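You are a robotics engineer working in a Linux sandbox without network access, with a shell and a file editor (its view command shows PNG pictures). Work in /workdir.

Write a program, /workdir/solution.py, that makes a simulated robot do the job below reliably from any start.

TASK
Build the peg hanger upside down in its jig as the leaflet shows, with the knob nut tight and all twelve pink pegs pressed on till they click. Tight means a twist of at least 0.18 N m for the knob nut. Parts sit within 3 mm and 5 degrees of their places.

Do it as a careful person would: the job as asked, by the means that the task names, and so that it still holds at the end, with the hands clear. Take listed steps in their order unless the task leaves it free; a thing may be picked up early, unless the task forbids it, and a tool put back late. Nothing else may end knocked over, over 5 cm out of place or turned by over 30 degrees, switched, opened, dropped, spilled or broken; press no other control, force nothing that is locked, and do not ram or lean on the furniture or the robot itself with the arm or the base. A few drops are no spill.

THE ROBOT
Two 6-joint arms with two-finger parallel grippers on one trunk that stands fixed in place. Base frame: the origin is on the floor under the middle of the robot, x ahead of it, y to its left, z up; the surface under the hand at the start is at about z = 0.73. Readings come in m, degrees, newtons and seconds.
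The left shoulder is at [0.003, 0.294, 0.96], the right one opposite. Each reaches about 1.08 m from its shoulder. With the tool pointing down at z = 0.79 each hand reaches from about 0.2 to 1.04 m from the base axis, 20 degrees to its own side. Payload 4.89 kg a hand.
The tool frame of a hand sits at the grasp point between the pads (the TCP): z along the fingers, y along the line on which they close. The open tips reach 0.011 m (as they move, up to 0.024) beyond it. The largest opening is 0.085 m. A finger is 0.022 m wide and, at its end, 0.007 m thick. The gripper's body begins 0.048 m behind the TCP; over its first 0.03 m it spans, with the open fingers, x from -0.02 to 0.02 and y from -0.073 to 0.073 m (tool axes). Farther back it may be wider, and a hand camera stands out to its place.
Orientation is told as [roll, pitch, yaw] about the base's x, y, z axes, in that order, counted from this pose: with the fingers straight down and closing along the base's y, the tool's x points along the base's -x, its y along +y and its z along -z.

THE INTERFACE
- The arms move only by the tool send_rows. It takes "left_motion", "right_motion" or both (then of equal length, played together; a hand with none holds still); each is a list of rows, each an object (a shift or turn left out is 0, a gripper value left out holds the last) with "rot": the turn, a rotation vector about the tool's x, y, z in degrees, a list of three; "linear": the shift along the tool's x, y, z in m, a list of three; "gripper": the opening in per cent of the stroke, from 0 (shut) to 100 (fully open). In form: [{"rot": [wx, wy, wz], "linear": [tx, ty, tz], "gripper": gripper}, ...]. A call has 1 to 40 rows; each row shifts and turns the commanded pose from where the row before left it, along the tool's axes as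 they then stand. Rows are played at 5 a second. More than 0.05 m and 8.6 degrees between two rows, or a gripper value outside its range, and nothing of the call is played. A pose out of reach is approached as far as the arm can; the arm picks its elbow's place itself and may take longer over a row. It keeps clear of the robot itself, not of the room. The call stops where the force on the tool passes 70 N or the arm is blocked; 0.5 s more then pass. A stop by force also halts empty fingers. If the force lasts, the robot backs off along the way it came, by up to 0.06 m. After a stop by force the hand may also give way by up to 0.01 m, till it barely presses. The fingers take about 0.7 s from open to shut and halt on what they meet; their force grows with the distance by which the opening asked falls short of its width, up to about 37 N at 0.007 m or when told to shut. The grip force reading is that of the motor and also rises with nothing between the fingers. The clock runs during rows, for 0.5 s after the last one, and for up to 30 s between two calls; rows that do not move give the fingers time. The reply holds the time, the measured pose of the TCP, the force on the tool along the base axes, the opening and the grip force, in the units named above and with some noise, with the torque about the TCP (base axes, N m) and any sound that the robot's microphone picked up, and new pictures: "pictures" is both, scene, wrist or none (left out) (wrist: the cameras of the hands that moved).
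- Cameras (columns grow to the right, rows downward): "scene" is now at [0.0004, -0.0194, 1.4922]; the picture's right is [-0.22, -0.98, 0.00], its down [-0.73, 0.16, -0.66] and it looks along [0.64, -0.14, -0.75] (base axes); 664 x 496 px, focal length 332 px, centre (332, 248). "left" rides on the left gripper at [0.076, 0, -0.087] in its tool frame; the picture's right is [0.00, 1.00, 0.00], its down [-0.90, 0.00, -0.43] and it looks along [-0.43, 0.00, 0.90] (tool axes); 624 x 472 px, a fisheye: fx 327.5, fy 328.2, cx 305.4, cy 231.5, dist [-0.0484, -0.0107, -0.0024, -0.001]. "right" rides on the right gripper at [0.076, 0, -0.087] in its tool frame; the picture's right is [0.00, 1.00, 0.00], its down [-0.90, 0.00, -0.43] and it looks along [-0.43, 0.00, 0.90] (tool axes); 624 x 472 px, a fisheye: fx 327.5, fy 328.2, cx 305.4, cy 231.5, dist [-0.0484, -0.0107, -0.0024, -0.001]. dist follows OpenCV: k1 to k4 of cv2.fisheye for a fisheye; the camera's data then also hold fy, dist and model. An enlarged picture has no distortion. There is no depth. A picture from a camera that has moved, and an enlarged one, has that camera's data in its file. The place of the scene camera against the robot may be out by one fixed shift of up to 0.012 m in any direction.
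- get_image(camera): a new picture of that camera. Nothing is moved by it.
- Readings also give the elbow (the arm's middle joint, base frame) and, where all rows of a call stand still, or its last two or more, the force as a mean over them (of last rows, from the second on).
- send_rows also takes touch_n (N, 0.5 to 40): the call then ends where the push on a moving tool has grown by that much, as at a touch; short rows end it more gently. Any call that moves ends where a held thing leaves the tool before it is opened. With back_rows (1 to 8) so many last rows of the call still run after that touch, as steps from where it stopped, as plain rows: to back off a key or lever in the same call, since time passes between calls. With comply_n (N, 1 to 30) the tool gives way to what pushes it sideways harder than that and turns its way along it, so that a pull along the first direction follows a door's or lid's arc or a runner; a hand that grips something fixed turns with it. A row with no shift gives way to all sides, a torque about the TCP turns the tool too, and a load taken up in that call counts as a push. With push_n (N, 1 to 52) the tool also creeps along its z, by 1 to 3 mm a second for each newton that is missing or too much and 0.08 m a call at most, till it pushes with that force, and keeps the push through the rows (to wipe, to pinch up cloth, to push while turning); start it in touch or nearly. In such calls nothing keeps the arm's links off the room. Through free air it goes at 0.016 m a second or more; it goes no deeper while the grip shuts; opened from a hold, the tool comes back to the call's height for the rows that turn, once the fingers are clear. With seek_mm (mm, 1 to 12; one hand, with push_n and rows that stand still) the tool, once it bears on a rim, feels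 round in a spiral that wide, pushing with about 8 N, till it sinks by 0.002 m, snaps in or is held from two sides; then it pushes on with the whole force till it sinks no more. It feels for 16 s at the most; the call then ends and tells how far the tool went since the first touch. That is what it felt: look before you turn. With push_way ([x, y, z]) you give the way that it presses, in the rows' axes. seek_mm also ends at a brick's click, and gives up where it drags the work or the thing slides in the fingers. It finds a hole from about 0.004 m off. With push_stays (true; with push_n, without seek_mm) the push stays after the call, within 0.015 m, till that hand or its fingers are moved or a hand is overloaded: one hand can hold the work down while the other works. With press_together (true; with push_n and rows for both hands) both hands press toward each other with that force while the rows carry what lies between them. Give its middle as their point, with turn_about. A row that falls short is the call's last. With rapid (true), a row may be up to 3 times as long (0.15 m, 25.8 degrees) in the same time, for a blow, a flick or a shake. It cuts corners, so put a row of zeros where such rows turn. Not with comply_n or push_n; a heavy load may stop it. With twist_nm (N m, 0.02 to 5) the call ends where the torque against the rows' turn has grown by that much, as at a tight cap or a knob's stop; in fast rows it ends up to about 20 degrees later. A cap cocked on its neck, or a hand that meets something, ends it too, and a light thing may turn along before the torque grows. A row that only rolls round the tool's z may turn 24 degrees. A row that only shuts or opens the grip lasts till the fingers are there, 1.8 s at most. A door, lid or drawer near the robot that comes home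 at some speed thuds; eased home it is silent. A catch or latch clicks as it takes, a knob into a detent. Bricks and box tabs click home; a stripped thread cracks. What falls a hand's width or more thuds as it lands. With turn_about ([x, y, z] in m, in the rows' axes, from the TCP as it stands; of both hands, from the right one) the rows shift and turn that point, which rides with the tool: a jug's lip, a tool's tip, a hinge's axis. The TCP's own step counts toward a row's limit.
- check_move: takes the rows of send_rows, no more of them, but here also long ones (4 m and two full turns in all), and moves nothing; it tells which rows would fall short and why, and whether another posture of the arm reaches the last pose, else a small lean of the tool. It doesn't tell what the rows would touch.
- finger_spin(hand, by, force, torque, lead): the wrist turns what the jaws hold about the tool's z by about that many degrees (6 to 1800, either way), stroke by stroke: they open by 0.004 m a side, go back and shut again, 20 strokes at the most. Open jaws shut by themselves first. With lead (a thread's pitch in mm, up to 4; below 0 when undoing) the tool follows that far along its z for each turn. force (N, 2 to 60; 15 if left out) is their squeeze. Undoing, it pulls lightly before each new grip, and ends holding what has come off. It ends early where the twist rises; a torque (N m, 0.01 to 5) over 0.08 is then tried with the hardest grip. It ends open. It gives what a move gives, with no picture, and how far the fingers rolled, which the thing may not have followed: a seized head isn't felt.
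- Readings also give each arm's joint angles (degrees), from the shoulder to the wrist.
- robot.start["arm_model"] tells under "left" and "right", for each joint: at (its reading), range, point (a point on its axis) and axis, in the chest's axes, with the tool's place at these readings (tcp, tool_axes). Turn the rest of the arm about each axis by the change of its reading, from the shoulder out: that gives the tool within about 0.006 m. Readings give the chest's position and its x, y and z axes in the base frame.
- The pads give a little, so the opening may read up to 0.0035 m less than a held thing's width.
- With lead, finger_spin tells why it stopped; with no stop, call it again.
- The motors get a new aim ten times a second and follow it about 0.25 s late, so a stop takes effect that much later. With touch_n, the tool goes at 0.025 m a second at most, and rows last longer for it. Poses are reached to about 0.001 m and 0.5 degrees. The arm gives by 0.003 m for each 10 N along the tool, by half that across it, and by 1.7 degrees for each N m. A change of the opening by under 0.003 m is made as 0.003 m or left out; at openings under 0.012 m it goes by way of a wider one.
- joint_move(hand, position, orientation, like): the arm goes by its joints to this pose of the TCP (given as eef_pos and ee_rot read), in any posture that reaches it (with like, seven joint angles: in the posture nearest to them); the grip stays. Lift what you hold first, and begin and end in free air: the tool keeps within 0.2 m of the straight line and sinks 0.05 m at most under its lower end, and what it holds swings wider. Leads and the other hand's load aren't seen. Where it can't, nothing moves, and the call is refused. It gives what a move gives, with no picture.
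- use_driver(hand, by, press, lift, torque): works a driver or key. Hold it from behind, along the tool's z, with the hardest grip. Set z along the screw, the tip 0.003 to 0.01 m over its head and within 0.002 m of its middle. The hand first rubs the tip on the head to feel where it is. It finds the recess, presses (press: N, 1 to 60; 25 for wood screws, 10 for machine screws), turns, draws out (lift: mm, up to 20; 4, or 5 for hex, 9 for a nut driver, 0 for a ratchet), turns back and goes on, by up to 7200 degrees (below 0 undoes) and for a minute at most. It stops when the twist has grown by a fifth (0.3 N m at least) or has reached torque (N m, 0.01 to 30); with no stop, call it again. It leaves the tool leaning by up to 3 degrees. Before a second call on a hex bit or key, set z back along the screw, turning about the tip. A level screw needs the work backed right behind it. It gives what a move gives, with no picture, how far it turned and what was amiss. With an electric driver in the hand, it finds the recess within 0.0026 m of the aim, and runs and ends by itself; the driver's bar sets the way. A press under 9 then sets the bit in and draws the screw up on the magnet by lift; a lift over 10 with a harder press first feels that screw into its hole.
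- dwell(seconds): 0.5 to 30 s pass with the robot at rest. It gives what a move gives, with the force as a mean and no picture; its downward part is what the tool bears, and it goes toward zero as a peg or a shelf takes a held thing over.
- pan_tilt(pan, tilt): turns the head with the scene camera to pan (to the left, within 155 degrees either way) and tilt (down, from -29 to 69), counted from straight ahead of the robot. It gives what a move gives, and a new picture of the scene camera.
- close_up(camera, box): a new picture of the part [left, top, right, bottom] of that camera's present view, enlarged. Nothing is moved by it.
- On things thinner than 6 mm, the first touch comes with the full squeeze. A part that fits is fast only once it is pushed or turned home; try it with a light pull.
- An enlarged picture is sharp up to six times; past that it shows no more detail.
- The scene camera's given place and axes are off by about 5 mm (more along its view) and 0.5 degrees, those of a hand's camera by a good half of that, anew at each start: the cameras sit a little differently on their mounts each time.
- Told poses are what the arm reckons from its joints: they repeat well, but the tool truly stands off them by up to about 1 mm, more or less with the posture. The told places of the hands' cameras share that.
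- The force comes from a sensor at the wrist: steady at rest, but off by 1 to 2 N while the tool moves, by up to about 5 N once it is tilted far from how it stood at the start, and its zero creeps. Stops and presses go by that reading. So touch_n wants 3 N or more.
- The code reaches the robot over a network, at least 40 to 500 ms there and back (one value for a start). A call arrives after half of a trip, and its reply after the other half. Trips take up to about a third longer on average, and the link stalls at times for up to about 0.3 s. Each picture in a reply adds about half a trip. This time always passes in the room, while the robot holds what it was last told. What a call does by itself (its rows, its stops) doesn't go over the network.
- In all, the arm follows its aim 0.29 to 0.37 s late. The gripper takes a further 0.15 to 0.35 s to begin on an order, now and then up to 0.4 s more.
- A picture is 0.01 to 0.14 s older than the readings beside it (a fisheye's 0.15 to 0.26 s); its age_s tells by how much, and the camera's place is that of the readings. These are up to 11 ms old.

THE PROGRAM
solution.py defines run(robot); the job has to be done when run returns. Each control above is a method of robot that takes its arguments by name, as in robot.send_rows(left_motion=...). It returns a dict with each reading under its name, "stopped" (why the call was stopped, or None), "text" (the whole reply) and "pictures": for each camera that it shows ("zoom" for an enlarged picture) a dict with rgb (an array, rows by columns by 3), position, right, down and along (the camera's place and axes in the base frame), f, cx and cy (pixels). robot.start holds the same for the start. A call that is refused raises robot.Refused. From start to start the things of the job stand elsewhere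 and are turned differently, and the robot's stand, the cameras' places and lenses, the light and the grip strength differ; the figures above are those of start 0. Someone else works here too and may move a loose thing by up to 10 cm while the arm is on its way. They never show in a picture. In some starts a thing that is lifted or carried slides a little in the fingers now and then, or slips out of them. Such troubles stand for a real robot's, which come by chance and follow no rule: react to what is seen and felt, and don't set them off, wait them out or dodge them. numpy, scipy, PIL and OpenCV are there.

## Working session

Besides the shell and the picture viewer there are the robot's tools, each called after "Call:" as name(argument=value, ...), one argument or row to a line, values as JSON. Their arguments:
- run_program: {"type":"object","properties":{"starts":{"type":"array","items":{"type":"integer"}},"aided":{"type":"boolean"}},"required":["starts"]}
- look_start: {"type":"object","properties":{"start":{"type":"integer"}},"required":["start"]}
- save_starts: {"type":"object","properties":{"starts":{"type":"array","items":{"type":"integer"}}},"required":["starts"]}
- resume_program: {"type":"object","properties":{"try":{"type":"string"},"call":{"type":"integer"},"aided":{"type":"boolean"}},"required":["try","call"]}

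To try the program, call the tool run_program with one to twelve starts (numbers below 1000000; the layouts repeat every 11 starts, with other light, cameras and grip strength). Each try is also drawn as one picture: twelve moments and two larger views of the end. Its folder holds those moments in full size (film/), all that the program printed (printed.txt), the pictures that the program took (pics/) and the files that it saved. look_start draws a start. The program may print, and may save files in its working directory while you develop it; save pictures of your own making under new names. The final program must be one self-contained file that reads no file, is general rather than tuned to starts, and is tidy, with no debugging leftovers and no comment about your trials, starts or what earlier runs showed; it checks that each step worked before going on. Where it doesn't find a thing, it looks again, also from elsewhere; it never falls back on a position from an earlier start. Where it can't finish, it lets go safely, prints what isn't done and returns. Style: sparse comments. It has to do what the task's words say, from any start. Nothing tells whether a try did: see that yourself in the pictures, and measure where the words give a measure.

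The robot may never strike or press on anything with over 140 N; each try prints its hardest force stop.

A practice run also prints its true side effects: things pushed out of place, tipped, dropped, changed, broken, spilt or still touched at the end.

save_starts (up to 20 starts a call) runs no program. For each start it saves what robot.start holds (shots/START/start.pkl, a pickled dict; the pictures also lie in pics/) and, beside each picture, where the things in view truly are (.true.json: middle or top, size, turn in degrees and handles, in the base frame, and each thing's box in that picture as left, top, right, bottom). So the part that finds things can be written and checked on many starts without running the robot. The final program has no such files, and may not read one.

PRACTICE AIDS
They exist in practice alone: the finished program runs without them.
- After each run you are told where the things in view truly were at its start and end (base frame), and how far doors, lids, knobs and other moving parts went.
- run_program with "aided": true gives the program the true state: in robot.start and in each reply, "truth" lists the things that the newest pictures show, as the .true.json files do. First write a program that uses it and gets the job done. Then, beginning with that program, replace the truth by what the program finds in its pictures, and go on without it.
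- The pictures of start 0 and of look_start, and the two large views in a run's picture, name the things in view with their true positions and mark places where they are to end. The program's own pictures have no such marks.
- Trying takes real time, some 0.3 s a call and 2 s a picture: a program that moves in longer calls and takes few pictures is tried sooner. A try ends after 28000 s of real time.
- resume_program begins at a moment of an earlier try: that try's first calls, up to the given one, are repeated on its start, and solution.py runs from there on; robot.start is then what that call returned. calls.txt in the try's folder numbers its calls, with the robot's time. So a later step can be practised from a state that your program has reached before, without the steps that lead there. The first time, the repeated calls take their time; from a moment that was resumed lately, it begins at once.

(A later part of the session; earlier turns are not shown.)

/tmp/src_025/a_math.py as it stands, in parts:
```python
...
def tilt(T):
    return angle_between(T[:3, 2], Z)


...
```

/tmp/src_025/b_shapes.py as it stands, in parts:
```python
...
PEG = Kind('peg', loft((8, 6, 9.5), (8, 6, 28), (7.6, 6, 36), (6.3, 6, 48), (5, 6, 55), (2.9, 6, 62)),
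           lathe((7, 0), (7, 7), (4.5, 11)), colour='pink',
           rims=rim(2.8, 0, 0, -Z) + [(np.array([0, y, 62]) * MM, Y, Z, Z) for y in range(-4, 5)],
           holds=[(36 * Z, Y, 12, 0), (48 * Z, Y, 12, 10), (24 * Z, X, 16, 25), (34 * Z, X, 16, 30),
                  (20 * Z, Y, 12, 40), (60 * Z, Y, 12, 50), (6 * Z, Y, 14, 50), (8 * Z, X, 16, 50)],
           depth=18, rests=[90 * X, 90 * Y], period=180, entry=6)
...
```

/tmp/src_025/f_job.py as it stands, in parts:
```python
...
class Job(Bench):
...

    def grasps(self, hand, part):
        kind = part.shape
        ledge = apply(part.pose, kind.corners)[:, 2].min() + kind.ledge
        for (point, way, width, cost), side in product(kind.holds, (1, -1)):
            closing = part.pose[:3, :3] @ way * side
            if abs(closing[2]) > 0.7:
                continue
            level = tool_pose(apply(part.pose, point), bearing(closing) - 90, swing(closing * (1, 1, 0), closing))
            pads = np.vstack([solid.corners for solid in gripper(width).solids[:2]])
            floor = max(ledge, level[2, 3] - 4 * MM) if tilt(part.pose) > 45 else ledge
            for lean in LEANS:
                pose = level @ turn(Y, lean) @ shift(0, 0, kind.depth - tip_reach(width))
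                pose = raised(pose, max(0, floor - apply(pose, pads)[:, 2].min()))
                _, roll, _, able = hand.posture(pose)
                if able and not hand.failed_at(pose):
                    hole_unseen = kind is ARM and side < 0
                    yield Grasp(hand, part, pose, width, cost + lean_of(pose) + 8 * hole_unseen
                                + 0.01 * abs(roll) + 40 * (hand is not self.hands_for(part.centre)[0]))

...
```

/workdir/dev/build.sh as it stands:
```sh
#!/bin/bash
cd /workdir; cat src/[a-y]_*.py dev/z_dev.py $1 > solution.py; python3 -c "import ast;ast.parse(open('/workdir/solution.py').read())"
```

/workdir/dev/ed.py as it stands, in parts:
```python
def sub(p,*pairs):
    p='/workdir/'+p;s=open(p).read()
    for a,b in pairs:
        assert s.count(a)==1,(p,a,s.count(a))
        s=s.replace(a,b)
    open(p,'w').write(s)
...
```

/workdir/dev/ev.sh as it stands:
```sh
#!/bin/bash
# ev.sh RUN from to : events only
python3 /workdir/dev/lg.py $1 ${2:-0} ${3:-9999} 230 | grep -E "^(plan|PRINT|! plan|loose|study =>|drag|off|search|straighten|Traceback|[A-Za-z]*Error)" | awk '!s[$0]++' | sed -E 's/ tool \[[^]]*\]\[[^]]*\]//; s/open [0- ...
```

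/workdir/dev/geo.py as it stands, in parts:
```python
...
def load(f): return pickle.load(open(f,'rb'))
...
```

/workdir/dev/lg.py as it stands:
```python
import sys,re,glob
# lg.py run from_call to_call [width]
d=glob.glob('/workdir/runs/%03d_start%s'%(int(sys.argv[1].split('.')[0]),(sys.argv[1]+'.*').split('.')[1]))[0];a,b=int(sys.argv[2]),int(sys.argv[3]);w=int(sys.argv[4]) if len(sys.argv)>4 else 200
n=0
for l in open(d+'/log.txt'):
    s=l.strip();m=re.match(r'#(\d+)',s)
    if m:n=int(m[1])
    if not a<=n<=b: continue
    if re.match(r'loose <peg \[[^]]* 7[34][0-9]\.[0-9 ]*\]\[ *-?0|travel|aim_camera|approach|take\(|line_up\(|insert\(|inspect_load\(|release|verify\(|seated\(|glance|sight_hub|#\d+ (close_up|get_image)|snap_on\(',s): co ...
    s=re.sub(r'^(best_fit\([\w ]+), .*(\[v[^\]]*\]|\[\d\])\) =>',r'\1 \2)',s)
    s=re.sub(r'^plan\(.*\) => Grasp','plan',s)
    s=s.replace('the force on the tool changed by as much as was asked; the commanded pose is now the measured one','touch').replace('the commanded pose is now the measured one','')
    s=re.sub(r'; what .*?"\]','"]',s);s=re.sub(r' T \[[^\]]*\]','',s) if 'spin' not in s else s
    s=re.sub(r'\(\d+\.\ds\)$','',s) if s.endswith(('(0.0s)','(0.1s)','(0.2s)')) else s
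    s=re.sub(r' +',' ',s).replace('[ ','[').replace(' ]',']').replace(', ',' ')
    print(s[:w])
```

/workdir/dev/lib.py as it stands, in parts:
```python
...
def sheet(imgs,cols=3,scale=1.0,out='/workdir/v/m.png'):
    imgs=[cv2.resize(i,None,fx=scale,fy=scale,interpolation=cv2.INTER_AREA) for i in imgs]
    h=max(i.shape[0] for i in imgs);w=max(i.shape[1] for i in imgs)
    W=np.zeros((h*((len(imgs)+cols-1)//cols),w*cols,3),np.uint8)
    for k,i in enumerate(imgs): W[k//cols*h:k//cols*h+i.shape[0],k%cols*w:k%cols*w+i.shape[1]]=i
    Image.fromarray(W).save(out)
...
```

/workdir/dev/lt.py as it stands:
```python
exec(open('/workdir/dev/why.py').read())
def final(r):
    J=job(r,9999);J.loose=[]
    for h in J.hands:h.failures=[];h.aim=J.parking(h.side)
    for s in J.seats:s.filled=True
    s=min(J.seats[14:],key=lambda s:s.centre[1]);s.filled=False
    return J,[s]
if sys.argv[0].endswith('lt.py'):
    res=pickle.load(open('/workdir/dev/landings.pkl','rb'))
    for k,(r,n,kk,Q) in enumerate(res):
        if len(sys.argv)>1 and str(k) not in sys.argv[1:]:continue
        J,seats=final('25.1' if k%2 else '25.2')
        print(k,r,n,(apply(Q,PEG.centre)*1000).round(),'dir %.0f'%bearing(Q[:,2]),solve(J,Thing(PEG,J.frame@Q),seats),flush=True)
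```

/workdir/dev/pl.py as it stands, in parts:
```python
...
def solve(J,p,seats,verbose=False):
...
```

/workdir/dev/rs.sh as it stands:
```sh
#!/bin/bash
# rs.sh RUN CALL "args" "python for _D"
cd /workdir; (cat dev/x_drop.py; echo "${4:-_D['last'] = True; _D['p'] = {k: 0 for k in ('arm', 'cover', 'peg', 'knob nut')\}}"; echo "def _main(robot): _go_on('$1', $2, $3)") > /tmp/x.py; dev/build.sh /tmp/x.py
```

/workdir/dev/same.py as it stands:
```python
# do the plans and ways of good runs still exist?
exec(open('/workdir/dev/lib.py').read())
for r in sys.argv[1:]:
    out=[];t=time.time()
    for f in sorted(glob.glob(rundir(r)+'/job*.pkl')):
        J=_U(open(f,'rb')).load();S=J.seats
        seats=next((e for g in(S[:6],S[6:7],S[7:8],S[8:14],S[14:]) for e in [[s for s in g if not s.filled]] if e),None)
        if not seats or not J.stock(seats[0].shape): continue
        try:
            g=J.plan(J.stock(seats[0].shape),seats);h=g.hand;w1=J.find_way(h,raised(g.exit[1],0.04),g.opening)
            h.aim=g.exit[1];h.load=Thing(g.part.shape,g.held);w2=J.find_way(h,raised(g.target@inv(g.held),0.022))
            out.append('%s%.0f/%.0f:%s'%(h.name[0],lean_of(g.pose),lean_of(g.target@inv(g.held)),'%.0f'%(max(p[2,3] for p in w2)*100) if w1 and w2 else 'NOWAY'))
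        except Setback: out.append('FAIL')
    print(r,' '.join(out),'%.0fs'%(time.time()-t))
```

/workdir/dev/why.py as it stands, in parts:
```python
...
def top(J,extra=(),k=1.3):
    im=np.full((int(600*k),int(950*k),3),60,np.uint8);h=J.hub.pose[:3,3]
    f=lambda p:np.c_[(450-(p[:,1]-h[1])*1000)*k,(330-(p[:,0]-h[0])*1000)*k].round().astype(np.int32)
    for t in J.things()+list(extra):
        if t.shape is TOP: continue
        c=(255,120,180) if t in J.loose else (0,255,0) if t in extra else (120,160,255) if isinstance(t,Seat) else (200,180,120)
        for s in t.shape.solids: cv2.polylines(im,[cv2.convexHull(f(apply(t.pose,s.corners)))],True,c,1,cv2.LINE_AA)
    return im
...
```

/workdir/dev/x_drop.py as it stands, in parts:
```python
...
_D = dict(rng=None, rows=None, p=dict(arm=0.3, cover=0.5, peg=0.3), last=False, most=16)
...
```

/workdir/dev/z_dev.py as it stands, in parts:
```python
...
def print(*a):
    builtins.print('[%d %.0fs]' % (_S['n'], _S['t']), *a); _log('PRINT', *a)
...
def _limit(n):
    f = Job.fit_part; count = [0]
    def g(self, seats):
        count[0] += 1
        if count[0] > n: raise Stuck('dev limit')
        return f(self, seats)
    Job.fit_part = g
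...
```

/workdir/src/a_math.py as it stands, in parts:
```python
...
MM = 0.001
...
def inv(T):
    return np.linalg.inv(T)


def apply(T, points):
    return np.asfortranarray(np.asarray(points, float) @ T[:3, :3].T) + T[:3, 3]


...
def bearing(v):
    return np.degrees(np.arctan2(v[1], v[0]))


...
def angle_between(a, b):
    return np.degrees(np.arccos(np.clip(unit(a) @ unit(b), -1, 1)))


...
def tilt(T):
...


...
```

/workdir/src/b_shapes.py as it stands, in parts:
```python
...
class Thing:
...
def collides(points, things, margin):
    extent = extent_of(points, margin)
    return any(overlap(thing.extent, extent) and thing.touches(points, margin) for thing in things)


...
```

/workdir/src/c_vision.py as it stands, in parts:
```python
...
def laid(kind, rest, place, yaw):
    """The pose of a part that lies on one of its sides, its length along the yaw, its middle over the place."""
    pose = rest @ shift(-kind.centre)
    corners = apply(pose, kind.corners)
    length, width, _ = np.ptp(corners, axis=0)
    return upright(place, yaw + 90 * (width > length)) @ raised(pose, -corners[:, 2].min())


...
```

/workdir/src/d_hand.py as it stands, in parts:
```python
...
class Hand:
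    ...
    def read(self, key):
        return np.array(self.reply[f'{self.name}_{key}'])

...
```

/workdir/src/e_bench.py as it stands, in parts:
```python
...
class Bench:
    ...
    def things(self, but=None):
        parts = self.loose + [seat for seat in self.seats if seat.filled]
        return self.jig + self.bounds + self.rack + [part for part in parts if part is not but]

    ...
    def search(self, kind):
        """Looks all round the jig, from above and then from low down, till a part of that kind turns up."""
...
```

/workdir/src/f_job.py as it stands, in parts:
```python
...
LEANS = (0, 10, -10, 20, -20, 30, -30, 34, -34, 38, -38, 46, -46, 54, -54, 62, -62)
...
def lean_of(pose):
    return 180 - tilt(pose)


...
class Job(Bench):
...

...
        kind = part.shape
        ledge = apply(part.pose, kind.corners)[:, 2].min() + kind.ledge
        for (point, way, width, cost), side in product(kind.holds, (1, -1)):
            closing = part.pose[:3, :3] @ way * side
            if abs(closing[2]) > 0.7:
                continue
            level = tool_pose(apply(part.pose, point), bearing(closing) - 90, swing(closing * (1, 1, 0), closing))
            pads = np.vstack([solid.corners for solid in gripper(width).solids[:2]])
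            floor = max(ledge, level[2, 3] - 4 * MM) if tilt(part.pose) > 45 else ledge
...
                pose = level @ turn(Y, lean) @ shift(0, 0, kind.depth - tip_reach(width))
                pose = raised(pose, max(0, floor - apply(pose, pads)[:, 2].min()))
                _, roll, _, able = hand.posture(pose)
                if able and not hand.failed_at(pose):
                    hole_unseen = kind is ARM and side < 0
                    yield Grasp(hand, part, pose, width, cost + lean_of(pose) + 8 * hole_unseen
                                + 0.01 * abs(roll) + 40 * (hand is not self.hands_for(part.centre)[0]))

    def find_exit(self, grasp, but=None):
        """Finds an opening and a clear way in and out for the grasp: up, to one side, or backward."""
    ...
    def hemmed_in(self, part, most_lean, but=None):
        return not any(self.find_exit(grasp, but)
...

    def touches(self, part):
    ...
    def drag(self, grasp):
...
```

```bash
cd /workdir; cat > /tmp/e.py <<'E'
exec(open('/workdir/dev/ed.py').read())
sub('src/a_math.py',('return angle_between(T[:3, 2], Z)','return np.degrees(np.arctan2(np.hypot(T[0, 2], T[1, 2]), T[2, 2]))'))
sub('src/f_job.py',('def grasps(self, hand, part):','def grasps(self, hand, part, most_lean=90):'),
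('for lean in LEANS:','for lean in (lean for lean in LEANS if abs(lean) < most_lean):'),
('''        return not any(lean_of(grasp.pose) < most_lean and self.find_exit(grasp, but)
                       for hand in self.hands for grasp in self.grasps(hand, part))
''','''        return not any(self.find_exit(grasp, but)
                       for hand in self.hands for grasp in self.grasps(hand, part, most_lean))
'''))
E
python3 /tmp/e.py
cat > dev/gap.py <<'E'
exec(open('/workdir/dev/lt.py').read())
seed,N=int(sys.argv[1]),int(sys.argv[2]);x0,x1,y0,y1=eval(sys.argv[3])
rng=np.random.default_rng(seed);out=[]
while len(out)<N:
    J,seats=final(['25.1','25.2','25.6','25.7'][len(out)%4])
    x,y=rng.uniform(x0,x1),rng.uniform(y0,y1);rest=PEG.rests[1+rng.integers(2)];yaw=rng.uniform(0,360)
    for z in (0,10.5):
        p=Thing(PEG,laid(PEG,rest,apply(J.frame,np.array([x,y,z])*MM),yaw))
        if not collides(p.skin,J.things(),-1.5*MM):break
    else: continue
    Q=inv(J.frame)@p.pose;s=solve(J,p,seats);out.append((Q,s));print('%.0f %.0f %.0f dir %.0f'%(x,y,z,bearing(Q[:,2])),s,flush=True)
pickle.dump(out,open('/tmp/gap%d.pkl'%seed,'wb'))
E
cat > dev/gapv.py <<'E'
exec(open('/workdir/dev/lt.py').read())
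out=sum((pickle.load(open('/tmp/gap%s.pkl'%s,'rb')) for s in sys.argv[1:]),[])
J,_=final('25.1');J.loose=[Thing(PEG,J.frame@Q) for Q,s in out if 'seat' not in s]
print(len(J.loose),'of',len(out),'fail')
sheet([top(J,[Thing(PEG,J.frame@Q) for Q,s in out if 'seat' in s],1.6)[150:,500:]],1)
E
(python3 dev/gap.py 1 30 "(-80,150,-178,-115)" > /tmp/g1.txt &  python3 dev/gap.py 2 50 "(-200,200,-440,-185)" > /tmp/g2.txt; wait); cat /tmp/g1.txt; grep -E "NO WAY|drag" /tmp/g2.txt; python3 dev/gapv.py 1 2
```

```text
-8 -151 0 dir -62 r15/15drag r0/0t90 r46/44t0 l0/0seat 7s
14 -143 0 dir -89 r27/27drag r0/0t90 r46/44t0 r10/10seat 6s
44 -157 10 dir -76 r0/0t90 r46/44t0 r0/0seat 1s
-10 -149 0 dir 145 r27/27drag r0/0t90 r46/44t0 l0/0seat 6s
-33 -161 10 dir -90 r10/10t90 r46/44t0 r10/10seat 1s
-16 -147 0 dir -14 r34/34t90 r46/44t0 r10/10seat 1s
87 -144 0 dir 100 r20/20t90 r46/44t0 r0/0seat 1s
-43 -117 0 dir 42 NO WAY 42s
131 -176 0 dir 165 r0/0t90 r46/44t0 l0/0seat 1s
-66 -138 0 dir -53 r27/27drag r20/20t90 r46/44t0 r10/10seat 15s
56 -162 0 dir -177 r20/20t90 r46/44t0 r0/0seat 1s
109 -135 0 dir 69 r30/30t90 l46/44t0 l0/0seat 1s
105 -166 10 dir 29 r0/0t90 r46/44t0 l0/0seat 1s
117 -124 0 dir 170 r46/46drag r0/0t90 r46/44t0 l0/0seat 5s
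-17 -178 10 dir -128 r20/20t90 r46/44t0 r0/0seat 1s
86 -125 0 dir 78 r27/27drag r10/10t90 l46/44t0 l0/0seat 3s
-45 -148 0 dir 152 r38/38t90 r46/44t0 l0/0seat 1s
56 -176 10 dir -118 r10/10t90 r46/44t0 r20/20seat 1s
131 -126 0 dir -122 r10/10t90 r46/44t0 r0/0seat 1s
-24 -130 0 dir 76 r39/39drag r0/0t90 l46/44t0 l0/0seat 8s
111 -174 10 dir 59 r10/10t90 l46/44t0 l0/0seat 1s
6 -158 10 dir -111 r10/10t90 r46/44t0 r20/20seat 1s
-39 -153 0 dir 95 r0/0drag r0/0t90 r46/44t0 r0/0seat 12s
17 -171 10 dir -132 r10/10t90 r46/44t0 r10/10seat 1s
7 -132 0 dir 155 NO WAY 18s
119 -138 0 dir -68 r0/0t90 r46/44t0 l0/0seat 1s
-1 -144 0 dir -1 NO WAY 21s
-24 -162 0 dir 26 r0/0drag r20/20t90 l46/44t0 l0/0seat 7s
-21 -130 0 dir 46 l46/46drag r10/10t90 l46/44t0 l0/0seat 33s
7 -151 0 dir -121 r27/27drag r20/20t90 r46/44t0 r20/20seat 7s
-178 -370 0 dir -158 r15/15drag r0/0t90 r46/44t0 r0/0seat 4s
-155 -435 0 dir 36 r27/27drag r46/44t0 r0/0seat 2s
118 -427 0 dir -9 r33/33drag r30/30t90 l46/44t0 l0/0seat 6s
46 -418 0 dir -136 r27/27drag r20/20t90 r46/44t0 r0/0seat 3s
-155 -390 0 dir -61 r15/15drag r10/10t90 l46/44t0 l0/0seat 2s
3 of 80 fail
```

View /workdir/v/m.png

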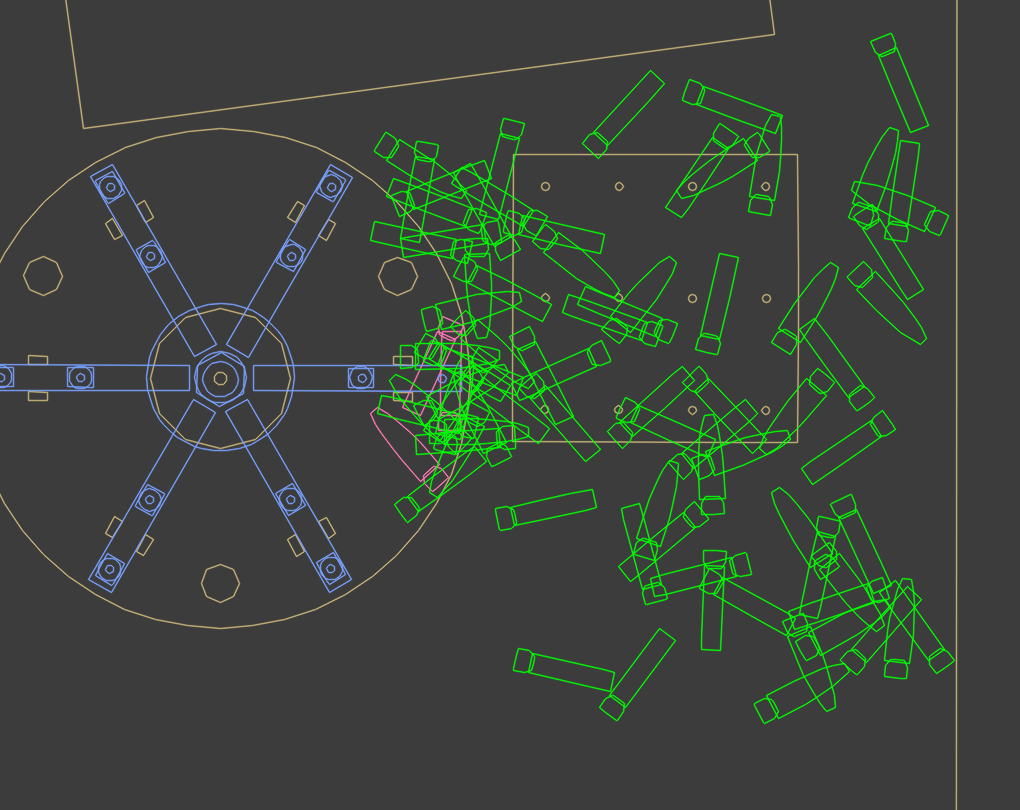

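```bash
cd /workdir; for s in 1 2 3 5 6 7; do echo $s $(ls runs/025_start$s/job*.pkl | tail -3 | xargs -n1 basename); done; python3 dev/same.py 24.31 19.4 | tail -5
```

```text
1 job741.pkl job748.pkl job760.pkl
2 job871.pkl job883.pkl job889.pkl
3 job152.pkl job158.pkl job164.pkl
5 job148.pkl job154.pkl job160.pkl
6 job836.pkl job856.pkl job862.pkl
7 job697.pkl job710.pkl job716.pkl
24.31 l0/0:89 l0/0:89 l0/0:86 l0/0:89 l0/0:86 l10/10:87 r1/0:90 r1/0:90 r0/0:89 r0/0:89 r0/0:92 r0/0:92 r0/0:91 r0/0:89 r0/0:89 r0/0:89 r0/0:89 r0/0:89 r0/0:95 r0/0:95 r10/10:95 r10/10:89 r10/10:89 r20/20:88 r20/20:88 8s
19.4 l0/0:89 l0/0:89 l0/0:86 l0/0:89 l0/0:86 l0/0:89 l0/0:86 l0/0:86 l0/0:86 l0/0:79 l0/0:87 r0/0:90 r0/0:90 r0/0:89 r0/0:89 r0/0:92 r0/0:92 r0/0:89 r0/0:89 r0/0:89 r0/0:89 r0/0:89 r0/0:89 r0/0:95 r0/0:95 r0/0:95 r10/10:89 r10/10:89 r20/20:89 r20/20:89 10s
```

```bash
cd /workdir; cat > dev/r0.sh <<'E'
#!/bin/bash
# r0.sh RUNDIR CALL "args" [limit] : resume build without injection
/workdir/dev/rs.sh $1 $2 "$3" "_limit(${4:-20}); _D.update(last=True, p={'arm':0,'cover':0,'knob nut':0,'peg':0}); $5"
E
chmod +x dev/r0.sh; dev/r0.sh 025_start6 862 "False, 4" 14
```

```text
(no output)
```

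Call:
resume_program(
  try="025_start6",
  call=862,
  aided=true,
)

```text
start 6: the program ran to its end; ended at 3635 s after 392 calls; force stops 0; side effects: none; picture: runs/027_start6/film.png
truly, at the start (base frame, m): hanger arm middle [0.385, -0.01, 0.739], turned -4.0 degrees; hanger arm middle [0.379, 0.076, 0.739], turned 15.0 degrees; hanger arm middle [0.426, 0.226, 0.739], turned 10.0 degrees; hanger arm middle [0.686, 0.026, 0.739], turned -7.0 degrees; hanger arm middle [0.551, 0.096, 0.739], turned -10.0 degrees; hanger arm middle [0.685, 0.15, 0.739], turned -7.0 degrees; hub cover middle [0.37, -0.344, 0.738], turned -88.0 degrees; knob nut middle [0.377, -0.457, 0.738], turned -114.0 degrees; hanger peg middle [0.5, -0.343, 0.771], turned -90.0 degrees; hanger peg middle [0.5, -0.389, 0.771], turned -90.0 degrees; hanger peg middle [0.5, -0.435, 0.771], turned -90.0 degrees; hanger peg middle [0.5, -0.481, 0.771], turned -90.0 degrees; hanger peg middle [0.57, -0.343, 0.771], turned -90.0 degrees; hanger peg middle [0.57, -0.389, 0.771], turned -90.0 degrees; hanger peg middle [0.57, -0.435, 0.771], turned -90.0 degrees; hanger peg middle [0.57, -0.481, 0.771], turned -90.0 degrees
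truly, at the end (base frame, m): hanger arm middle [0.447, -0.097, 0.819], turned 150.0 degrees; hanger arm middle [0.594, -0.098, 0.819], turned 30.0 degrees; hanger arm middle [0.521, -0.055, 0.819], turned 90.0 degrees; hanger arm middle [0.52, -0.225, 0.819], turned -90.0 degrees; hanger arm middle [0.594, -0.183, 0.819], turned -29.0 degrees; hanger arm middle [0.447, -0.182, 0.819], turned -150.0 degrees; hub cover middle [0.521, -0.14, 0.83], turned -51.0 degrees; knob nut middle [0.52, -0.14, 0.847], turned -88.0 degrees; hanger peg middle [0.521, -0.052, 0.853], turned -90.0 degrees; hanger peg middle [0.55, -0.28, 0.738], turned -125.0 degrees; hanger peg middle [0.597, -0.184, 0.853], turned -29.0 degrees; hanger peg middle [0.52, -0.278, 0.853], turned -90.0 degrees; hanger peg middle [0.597, -0.096, 0.853], turned -150.0 degrees; hanger peg middle [0.444, -0.184, 0.853], turned -150.0 degrees; hanger peg middle [0.572, -0.292, 0.738], turned -110.0 degrees; hanger peg middle [0.64, -0.071, 0.853], turned -150.0 degrees
[875 2470s] Trying again: the peg slipped out of the fingers.
[993 2772s] Trying again: the peg is not where it was.
[1052 2986s] Trying again: the peg is not where it was.
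[1083 3092s] Trying again: the peg is not where it was.
[1137 3276s] Trying again: the peg is not where it was.
[1168 3361s] Trying again: the peg is not where it was.
[1199 3482s] Trying again: the peg is not where it was.
[1252 3626s] NOT FINISHED dev limit
[1254 3635s] end, cpu 438
```

```bash
cd /workdir; dev/ev.sh 27.6 | grep -v "^off" | head -60; python3 dev/lg.py 27.6 868 876 220
```

```text
study => 0.9452 (1.4s)
plan(right <peg [592.5 -311.6 738.2][162.9 88.8 173.8]> lean 1 aside [0. 0. 22.] -> spot [385.7 -371.3 737.8][-120. 90. 0.]) (1.2s)
plan(right <peg [592.4 -311.2 738.][171.6 88.9 -177.7]> lean 1 aside [0. 0. 22.] -> spot [385.7 -371.3 737.8][-120. 90. 0.]) (0.7s)
PRINT Trying again: the peg slipped out of the fingers.
loose <peg [543.1 -319.7 738.4][175.4 88.7 -126.]>
loose <peg [562. -260.9 737.8][153.3 89. 33.1]>
loose <peg [382.2 -433.1 739.1][-109.9 87.6 -177.7]>
study => 0.6582 (1.5s)
! plan Setback('no way was found to take the peg')
study => 0.9343 (1.4s)
study => 0.9132 (1.3s)
plan(right <peg [382.5 -433. 737.7][-171.9 89. 120.3]> lean 0 aside [0. 0. 22.] -> spot [377. -487.8 737.8][-90. 90. 0.]) (0.6s)
plan(right <peg [382.3 -433. 737.8][-173.3 88.9 118.9]> lean 0 aside [0. 0. 22.] -> spot [350.1 -472.3 737.8][-30. 90. 0.]) (0.9s)
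study => 0.6805 (1.5s)
study => 0.9139 (1.4s)
study => 0.9411 (1.3s)
plan(right <peg [349.9 -472.7 737.9][-167.9 88.7 -138.]> lean 46 aside [0. 0. 22.] -> spot [377. -456.8 729.8][0. 0. -90.]) 
plan(right <peg [349.7 -473.1 738.2][-169.3 88.8 -139.5]> lean 46 aside [0. 0. 22.] -> spot [377. -456.8 729.8][0. 0. -90.]) 
study => 0.6769 (1.3s)
study => 0.9455 (1.5s)
plan(right <peg [377. -456.8 729.8][0. 0. -90.]> lean 0 aside [0. 0. 22.] -> seat [521.2 -2.9 821.8][0. 0. 89.9]) (0.3s)
plan(right <peg [376.7 -455. 729.7][-0. -0.1 -90.3]> lean 0 aside [0. 0. 22.] -> seat [521.2 -2.9 821.8][0. 0. -90.1]) 
study => 0.6706 (1.4s)
study => 0.9326 (1.5s)
plan(right <peg [543.1 -319.5 738.1][170.3 88.8 -131.3]> lean 15 aside [80. -0. 5.] -> spot [623.1 -319.5 738.1][170.3 88.8 -131.3]) (3.8s)
plan(right <peg [543.1 -319.5 738.][175.6 88.9 -125.6]> lean 15 aside [80. -0. 5.] -> spot [623.1 -319.5 738.][175.6 88.9 -125.6]) (3.5s)
drag(Grasp(right <peg [543.1 -319.5 738.][175.6 88.9 -125.6]> lean 15 aside [80. -0. 5.] -> spot [623.1 -319.5 738.][175.6 88.9 -125.6]))
study => 0.08602 (1.2s)
PRINT Trying again: the peg is not where it was.
loose <peg [561.9 -261. 737.8][141.5 88.8 21.3]>
loose <peg [573. -262. 737.][86.4 1.5 -24.6]>
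study => 0.9042 (1.4s)
study => 0.6922 (1.5s)
plan(right <peg [560.7 -260.4 738.][145.8 88.8 27.7]> lean 27 aside [-106.3 -28.4 5.] -> spot [454.4 -288.8 738.][145.8 88.8 27.7]) (7.2s)
plan(right <peg [559.6 -260.3 737.7][152.6 88.9 34.6]> lean 27 aside [-110. 0.1 5.] -> spot [449.6 -260.2 737.7][152.6 88.9 34.6]) (7.3s)
plan(right <peg [560.1 -260.1 737.8][152.9 88.9 34.9]> lean 27 aside [-106.3 -28.4 5.] -> spot [453.9 -288.5 737.8][152.9 88.9 34.9]) (7.5s)
plan(right <peg [560. -260. 737.8][158. 89. 40.1]> lean 27 aside [-106.3 -28.4 5.] -> spot [453.7 -288.4 737.8][158. 89. 40.1]) (6.6s)
drag(Grasp(right <peg [560. -260. 737.8][158. 89. 40.1]> lean 27 aside [-106.3 -28.4 5.] -> spot [453.7 -288.4 737.8][158. 89. 40.1]))
study => 0.8952 (1.6s)
study => 0.8936 (1.4s)
study => 0.6973 (1.5s)
plan(right <peg [561.3 -258.7 737.6][139.5 88.7 21.4]> lean 27 aside [-106.3 -28.4 5.] -> spot [455.1 -287.1 737.6][139.5 88.7 21.4]) (8.7s)
plan(right <peg [560.7 -258.6 737.6][148. 88.8 30.1]> lean 27 aside [-106.3 -28.4 5.] -> spot [454.4 -287. 737.6][148. 88.8 30.1]) (7.9s)
drag(Grasp(right <peg [560.7 -258.6 737.6][148. 88.8 30.1]> lean 27 aside [-106.3 -28.4 5.] -> spot [454.4 -287. 737.6][148. 88.8 30.1]))
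study => 0.02479 (1.5s)
loose <peg [546. -316.8 738.5][-177.5 88.8 -116.]>
loose <peg [564. -258.8 737.9][97.3 84.8 -23.3]>
study => 0.6874 (1.6s)
study => 0.8594 (1.3s)
plan(right <peg [545.7 -316.5 738.3][179.3 88.7 -119.8]> lean 27 aside [80. -0. 5.] -> spot [625.7 -316.5 738.3][179.3 88.7 -119.8]) (1.6s)
plan(right <peg [545.9 -316. 737.8][-177.7 88.8 -116.7]> lean 27 aside [80. -0. 5.] -> spot [625.9 -316. 737.8][-177.7 88.8 -116.7]) (1.1s)
drag(Grasp(right <peg [545.9 -316. 737.8][-177.7 88.8 -116.7]> lean 27 aside [80. -0. 5.] -> spot [625.9 -316. 737.8][-177.7 88.8 -116.7]))
study => 0.1107 (1.4s)
loose <peg [563.5 -258. 737.8][127. 88.7 6.9]>
loose <peg [553.3 -319.4 738.4][100.8 83.3 165.8]>
study => 0.9179 (1.4s)
study => 0.7777 (1.4s)
plan(right <peg [563.7 -257.9 737.9][142.5 89.1 22.5]> lean 27 aside [-110. 0.1 5.] -> spot [453.7 -257.9 737.9][142.5 89.1 22.5]) (8.0s)
plan(right <peg [563.7 -257.8 737.4][147.9 88.9 27.8]> lean 27 aside [-110. 0.1 5.] -> spot [453.7 -257.8 737.4][147.9 88.9 27.8]) (7.6s)
drag(Grasp(right <peg [563.7 -257.8 737.4][147.9 88.9 27.8]> lean 27 aside [-110. 0.1 5.] -> spot [453.7 -257.8 737.4][147.9 88.9 27.8]))
best_fit(peg [v864 v866 v868]) [0.9452 [592.5 -311.6 738.2][162.9 88.8 173.8]] (0.8s)
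best_fit(peg [v864 v866 v868]) [0.2706 [628.9 -304.6 729.5][-0.4 -0. 15.6]] 
study => 0.9452 (1.4s)
plan(right <peg [592.5 -311.6 738.2][162.9 88.8 173.8]> tool [623. -305.8 752.9][-1.2 0. -79.2] lean 1 open 0.08 aside [0. 0. 22.] -> spot [385.7 -371.3 737.8][-120. 90. 0.]) (1.2s)
choose => Grasp(right <peg [592.5 -311.6 738.2][162.9 88.8 173.8]> tool [623. -305.8 752.9][-1.2 0. -79.2] lean 1 open 0.08 aside [0. 0. 22.] -> spot [385.7 -371.3 737.8][-120. 90. 0.]) (2.6s)
#869 r 15 t 2455.4 [0.6227 -0.3056 0.8152] [-1.1 0.1 -79.0] F [-0.81 0.85 0.63] w 0.0804 0.0
best_fit(peg [v870]) [0.897 [592.4 -311.2 738.][171.6 88.9 -177.7]] 
plan(right <peg [592.4 -311.2 738.][171.6 88.9 -177.7]> tool [622.9 -305.4 752.7][-1.1 0. -79.3] lean 1 open 0.08 aside [0. 0. 22.] -> spot [385.7 -371.3 737.8][-120. 90. 0.]) (0.7s)
seize(Grasp(right <peg [592.4 -311.2 738.][171.6 88.9 -177.7]> tool [622.9 -305.4 752.7][-1.1 0. -79.3] lean 1 open 0.08 aside [0. 0. 22.] -> spot [385.7 -371.3 737.8][-120. 90. 0.]))
#871 r 1 t 2457.7 [0.6226 -0.3057 0.8048] [-1.1 0.1 -79.0] F [-1.4 0.3 0.9] w 0.0804 0.0
#872 r 8 {'touch_n': 6} t 2460.9 [0.6227 -0.3055 0.7527] [-1.1 0.1 -79.0] F [-0.6 0.6 0.7] w 0.0804 0.1
#873 r 1 t 2463.3 [0.623 -0.3055 0.7563] [-1.5 -0.2 -79.3] F [-4.37 0.22 8.89] w 0.0621 34.2
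#874 r 3 t 2464.8 [0.6226 -0.3057 0.7749] [-1.1 0.0 -79.2] F [-1.0 0.8 0.4] w 0.0621 34.4
set_down(right [385.7 -371.3 737.8][-120. 90. 0.])
#875 r 24 t 2469.8 [0.3703 -0.3458 0.8362] [0.0 -0.5 30.3] F [-1.3 0.8 0.5] w 0.0053 1.8 STOP ['heard: thud thud' 'stopped in row 21 (right hand): the held thing left the tool; '] {'heard': 'thud thud'}
! travel Setback('the peg slipped out of the fingers')
! set_down Setback('the peg slipped out of the fingers')
! fit_part Setback('the peg slipped out of the fingers')
PRINT Trying again: the peg slipped out of the fingers.
recover([6])
let_go(right)
survey([370.3 -345.8 729.8])
#876 r 16 t 2473.9 [0.3269 -0.2122 0.9558] [-7.1 16.1 87.7] F [-2.36 1.14 1.0] w 0.0 27.3
```

```bash
cd /workdir; python3 dev/lg.py 27.6 0 9999 250 | grep -A4 "^drag(" | sed -E 's/open 0 //; s/ -> spot.*//; s/.push_way.: \[[^]]*\]//' | cut -c1-200
```

```text
drag(Grasp(right <peg [543.1 -319.5 738.][175.6 88.9 -125.6]> tool [545.5 -312.8 771.5][-5.2 14.1 -95.6] lean 15 aside [80. -0. 5.]
#984 r 1 t 2738.4 [0.6249 -0.3129 0.8066] [-5.1 14.1 -95.6] F [-0.3 -0.2 1.4] w 0.0 27.5
#985 r 27 {'touch_n': 4} t 2744.8 [0.5454 -0.3121 0.7704] [-5.2 14.1 -95.6] F [-0.7 0.6 1.4] w 0.0 27.9 STOP ["stopped in row 27 (right hand): the force on the tool changed by as much as was asked; th
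#986 r 20 {'push_n': 8 } t 2749.8 [0.6248 -0.3129 0.756] [-5.3 14.0 -95.7] F [-5.1 -1.1 8.3] w 0.0 28.5
#987 r 10 t 2752.6 [0.6261 -0.3131 0.8142] [-5.1 14.1 -95.6] F [-0.6 1.1 -0.1] w 0.0 28.2
--
drag(Grasp(right <peg [560. -260. 737.8][158. 89. 40.1]> tool [534.9 -313.3 768.7][0. -27. 120.] lean 27 aside [-106.3 -28.4 5.]
#1019 r 1 t 2883.0 [0.4287 -0.3417 0.8038] [0.0 -26.9 120.0] F [0.0 0.1 1.0] w 0.0 28.3
#1020 r 32 {'touch_n': 4} t 2890.4 [0.5344 -0.3146 0.7657] [0.0 -26.9 120.0] F [-0.2 0.5 0.9] w 0.0 28.0 STOP ["stopped in row 32 (right hand): the force on the tool changed by as much as was asked; t
#1021 r 22 t 2895.7 [0.4288 -0.3409 0.8137] [-0.1 -26.9 120.0] F [-0.5 -0.2 -0.2] w 0.0 27.8
study(<peg [560. -260. 737.8][158. 89. 40.1]>)
--
drag(Grasp(right <peg [560.7 -258.6 737.6][148. 88.8 30.1]> tool [535.6 -311.9 768.6][0. -27. 120.] lean 27 aside [-106.3 -28.4 5.]
#1043 r 1 t 2958.9 [0.4298 -0.3405 0.803] [0.1 -27.2 119.8] F [-0.2 -0.3 1.4] w 0.0 28.6
#1044 r 31 {'touch_n': 4} t 2966.1 [0.5354 -0.3135 0.7656] [-0.3 -26.9 120.0] F [-0.4 -0.3 0.9] w 0.0 28.6 STOP ["stopped in row 31 (right hand): the force on the tool changed by as much as was asked;
#1045 r 25 {'push_n': 8 } t 2972.1 [0.4311 -0.3409 0.7562] [-0.5 -26.9 120.0] F [2.9 1.3 6.2] w 0.0 27.8
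#1046 r 10 t 2975.0 [0.4276 -0.3401 0.8112] [0.4 -26.8 120.1] F [-0.1 0.3 0.3] w 0.0 28.4
--
drag(Grasp(right <peg [545.9 -316. 737.8][-177.7 88.8 -116.7]> tool [554.9 -304.7 771.1][0. -27. 105.] lean 27 aside [80. -0. 5.]
#1074 r 1 t 3061.8 [0.6351 -0.3051 0.8061] [-0.1 -27.1 105.1] F [0.1 -0.4 1.2] w 0.0 28.6
#1075 r 27 {'touch_n': 4} t 3068.0 [0.5556 -0.3035 0.772] [-0.1 -27.1 105.1] F [0.2 -0.9 2.9] w 0.0 28.5 STOP ["stopped in row 27 (right hand): the force on the tool changed by as much as was asked; t
#1076 r 19 {'push_n': 8 } t 3072.7 [0.6352 -0.3046 0.7595] [-0.1 -27.1 105.1] F [-0.4 0.1 1.4] w 0.0 28.4
#1077 r 10 t 3075.6 [0.6349 -0.3048 0.8155] [-0.2 -27.0 105.1] F [0.3 -0.4 1.0] w 0.0 28.3
--
drag(Grasp(right <peg [563.7 -257.8 737.4][147.9 88.9 27.8]> tool [534.1 -310.5 768.4][0. -27. 75.] lean 27 aside [-110. 0.1 5.]
#1105 r 1 t 3184.6 [0.4238 -0.3102 0.8033] [0.2 -27.1 74.9] F [0.0 -0.2 2.0] w 0.0 27.8
#1106 r 32 {'touch_n': 4} t 3192.2 [0.5336 -0.3106 0.7644] [0.2 -27.1 74.9] F [-0.2 -0.1 2.4] w 0.0 27.7 STOP ["stopped in row 32 (right hand): the force on the tool changed by as much as was asked; t
#1107 r 22 t 3197.4 [0.4239 -0.3099 0.8126] [0.0 -26.6 74.9] F [-0.5 0.1 1.4] w 0.0 28.0
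study(<peg [563.7 -257.8 737.4][147.9 88.9 27.8]>)
--
drag(Grasp(right <peg [564.1 -256.2 737.7][148. 88.9 28.]> tool [535.5 -309. 768.7][0. -27. 90.] lean 27 aside [-110. 0.1 5.]
#1128 r 1 t 3249.9 [0.4259 -0.3092 0.8035] [-0.1 -26.9 90.1] F [-0.6 0.4 1.6] w 0.0 28.1
#1129 r 32 {'touch_n': 4} t 3257.4 [0.5361 -0.3093 0.7659] [-0.1 -26.9 90.1] F [-0.2 -0.5 1.1] w 0.0 28.2 STOP ["stopped in row 32 (right hand): the force on the tool changed by as much as was asked; 
#1130 r 26 {'push_n': 8 } t 3263.5 [0.4277 -0.3095 0.7563] [-0.6 -26.8 90.3] F [5.0 -0.8 9.9] w 0.0 28.0
#1131 r 10 t 3266.4 [0.4235 -0.3088 0.8107] [0.5 -27.0 89.8] F [-0.2 0.0 0.9] w 0.0 28.3
--
drag(Grasp(right <peg [554. -318.3 738.][-175.1 89.1 -109.8]> tool [556. -311.8 771.5][0. 15. -90.] lean 15 aside [80. -0. 5.]
#1159 r 1 t 3328.7 [0.6359 -0.3122 0.8075] [0.1 15.0 -89.9] F [-0.6 -0.3 1.5] w 0.0 28.7
#1160 r 27 {'touch_n': 4} t 3335.1 [0.5567 -0.3122 0.7703] [0.1 15.0 -89.9] F [-0.6 -0.1 1.2] w 0.0 25.0 STOP ["stopped in row 27 (right hand): the force on the tool changed by as much as was asked; t
#1161 r 19 {'push_n': 8 } t 3339.8 [0.6361 -0.3122 0.7559] [0.0 15.0 -89.9] F [-2.4 -0.7 3.3] w 0.0 28.0
#1162 r 10 t 3342.7 [0.6363 -0.3116 0.8149] [0.1 15.0 -89.9] F [-0.9 -0.1 1.1] w 0.0 28.2
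--
drag(Grasp(right <peg [567.2 -256.6 737.3][154.7 89. 30.5]> tool [533.8 -307.9 767.5][0. -33. 75.] lean 33 aside [-110. 0.1 5.]
#1190 r 1 t 3451.8 [0.4231 -0.3074 0.8031] [0.1 -33.2 75.0] F [-0.1 -0.2 1.6] w 0.0 28.2
#1191 r 33 {'touch_n': 4} t 3459.4 [0.533 -0.3077 0.7655] [0.1 -33.1 75.0] F [0.9 -0.4 1.3] w 0.0 28.2 STOP ["stopped in row 33 (right hand): the force on the tool changed by as much as was asked; the
#1192 r 26 {'push_n': 8 } t 3465.5 [0.4252 -0.3075 0.7559] [-0.3 -33.2 75.2] F [3.3 -0.4 6.4] w 0.0 28.0
#1193 r 10 t 3468.4 [0.4227 -0.3077 0.8103] [0.2 -32.7 74.9] F [-0.1 0.0 1.1] w 0.0 28.2
--
drag(Grasp(right <peg [554.5 -319. 738.][-169.1 88.9 -103.3]> tool [552.2 -312.4 772.2][-9.8 11.4 -71.] lean 15 aside [80. -0. 5.]
#1221 r 1 t 3535.9 [0.6321 -0.312 0.8069] [-9.7 11.6 -70.9] F [-0.3 -0.1 2.0] w 0.0 28.0
#1222 r 26 {'touch_n': 4} t 3542.0 [0.5528 -0.3122 0.7669] [-9.7 11.6 -70.9] F [0.5 0.1 1.3] w 0.0 29.0
#1223 r 19 t 3546.7 [0.633 -0.3119 0.8156] [-9.7 11.6 -70.9] F [0.4 0.1 1.0] w 0.0 28.0
study(<peg [554.5 -319. 738.][-169.1 88.9 -103.3]>)
--
drag(Grasp(right <peg [566.5 -253.9 737.3][162.3 88.9 37.7]> tool [541.2 -304.3 767.6][33.6 -33.4 99.6] lean 46 aside [-106.3 -28.4 5.]
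#1244 r 1 t 3604.0 [0.435 -0.3324 0.8024] [33.9 -33.6 99.5] F [0.8 -0.3 1.3] w 0.0 27.7
#1245 r 31 {'touch_n': 4} t 3611.1 [0.5409 -0.3038 0.7626] [33.4 -33.4 99.8] F [0.5 -0.8 1.8] w 0.0 27.8
#1246 r 22 t 3616.4 [0.4348 -0.3315 0.8114] [33.3 -33.4 99.8] F [1.1 -0.1 0.0] w 0.0 28.4
study(<peg [566.5 -253.9 737.3][162.3 88.9 37.7]>)
```

```bash
cd /workdir; cat > dev/dr.py <<'E'
import glob,re,sys
for f in sorted(glob.glob('/workdir/runs/%s*/log.txt'%sys.argv[1])):
    L=[l.strip() for l in open(f)]
    for i,l in enumerate(L):
        if l.startswith('drag('):
            m=re.search(r'Grasp\((\w+) <([a-z ]+) .*lean (\d+).*aside (\[.*?\])',l);out=[f.split('/')[-2],m[1][0],m[2],m[3],re.sub(' +',' ',m[4])]
            for k in L[i+1:i+40]:
                if 'touch_n' in k or 'push_n' in k:
                    m=re.search(r't [\d.]+ \[.*?, .*?, (.*?)\].* F (\[.*?\])',k);out+=[m[1]]+[m[2]]*('push_n' in k)
                if k.startswith('study =>'):out.append(k[:14]);break
            print(*out)
E
python3 dev/dr.py "02[0-5]"
```

```text
020_start9 r peg 30 [119.9 -3.6 9. ] 0.7682 0.7681 [-2.4, -0.4, 7.9] study => 0.750
024_start37 l arm 0 [-2. 50. 9.] 0.766 0.7657 [-1.9, -3.6, 9.6] study => 0.899
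024_start37 r peg 0 [-4.1 49.8 9. ] 0.7794 0.7789 [0.4, -2.4, 7.9] study => 0.911
024_start38 r peg 30 [-18.1 -46.6 9. ] 0.7715 0.7715 [-0.9, 2.1, 6.6] study => 0.921
025_start1 r peg 30 [-80. 0. 7.] 0.771 0.7709 [3.6, 0.3, 8.2] study => 0.917
025_start2 r peg 0 [80. 0.2 7. ] 0.8158 0.7865 [0.2, 0.4, 0.5] study => 0.242
025_start4 l arm 15 [-0.1 50. 7. ] 0.7678 0.7671 [-1.9, -1.4, 7.8] study => 0.906
025_start4 r peg 0 [ 48.3 -12.9 7. ] 0.8159 0.8067 [0.0, -0.1, 0.8] study => 0.176
025_start4 r peg 0 [ 48.3 -12.9 7. ] 0.7691 0.7691 [-2.5, -0.1, 7.1] study => 0.888
```

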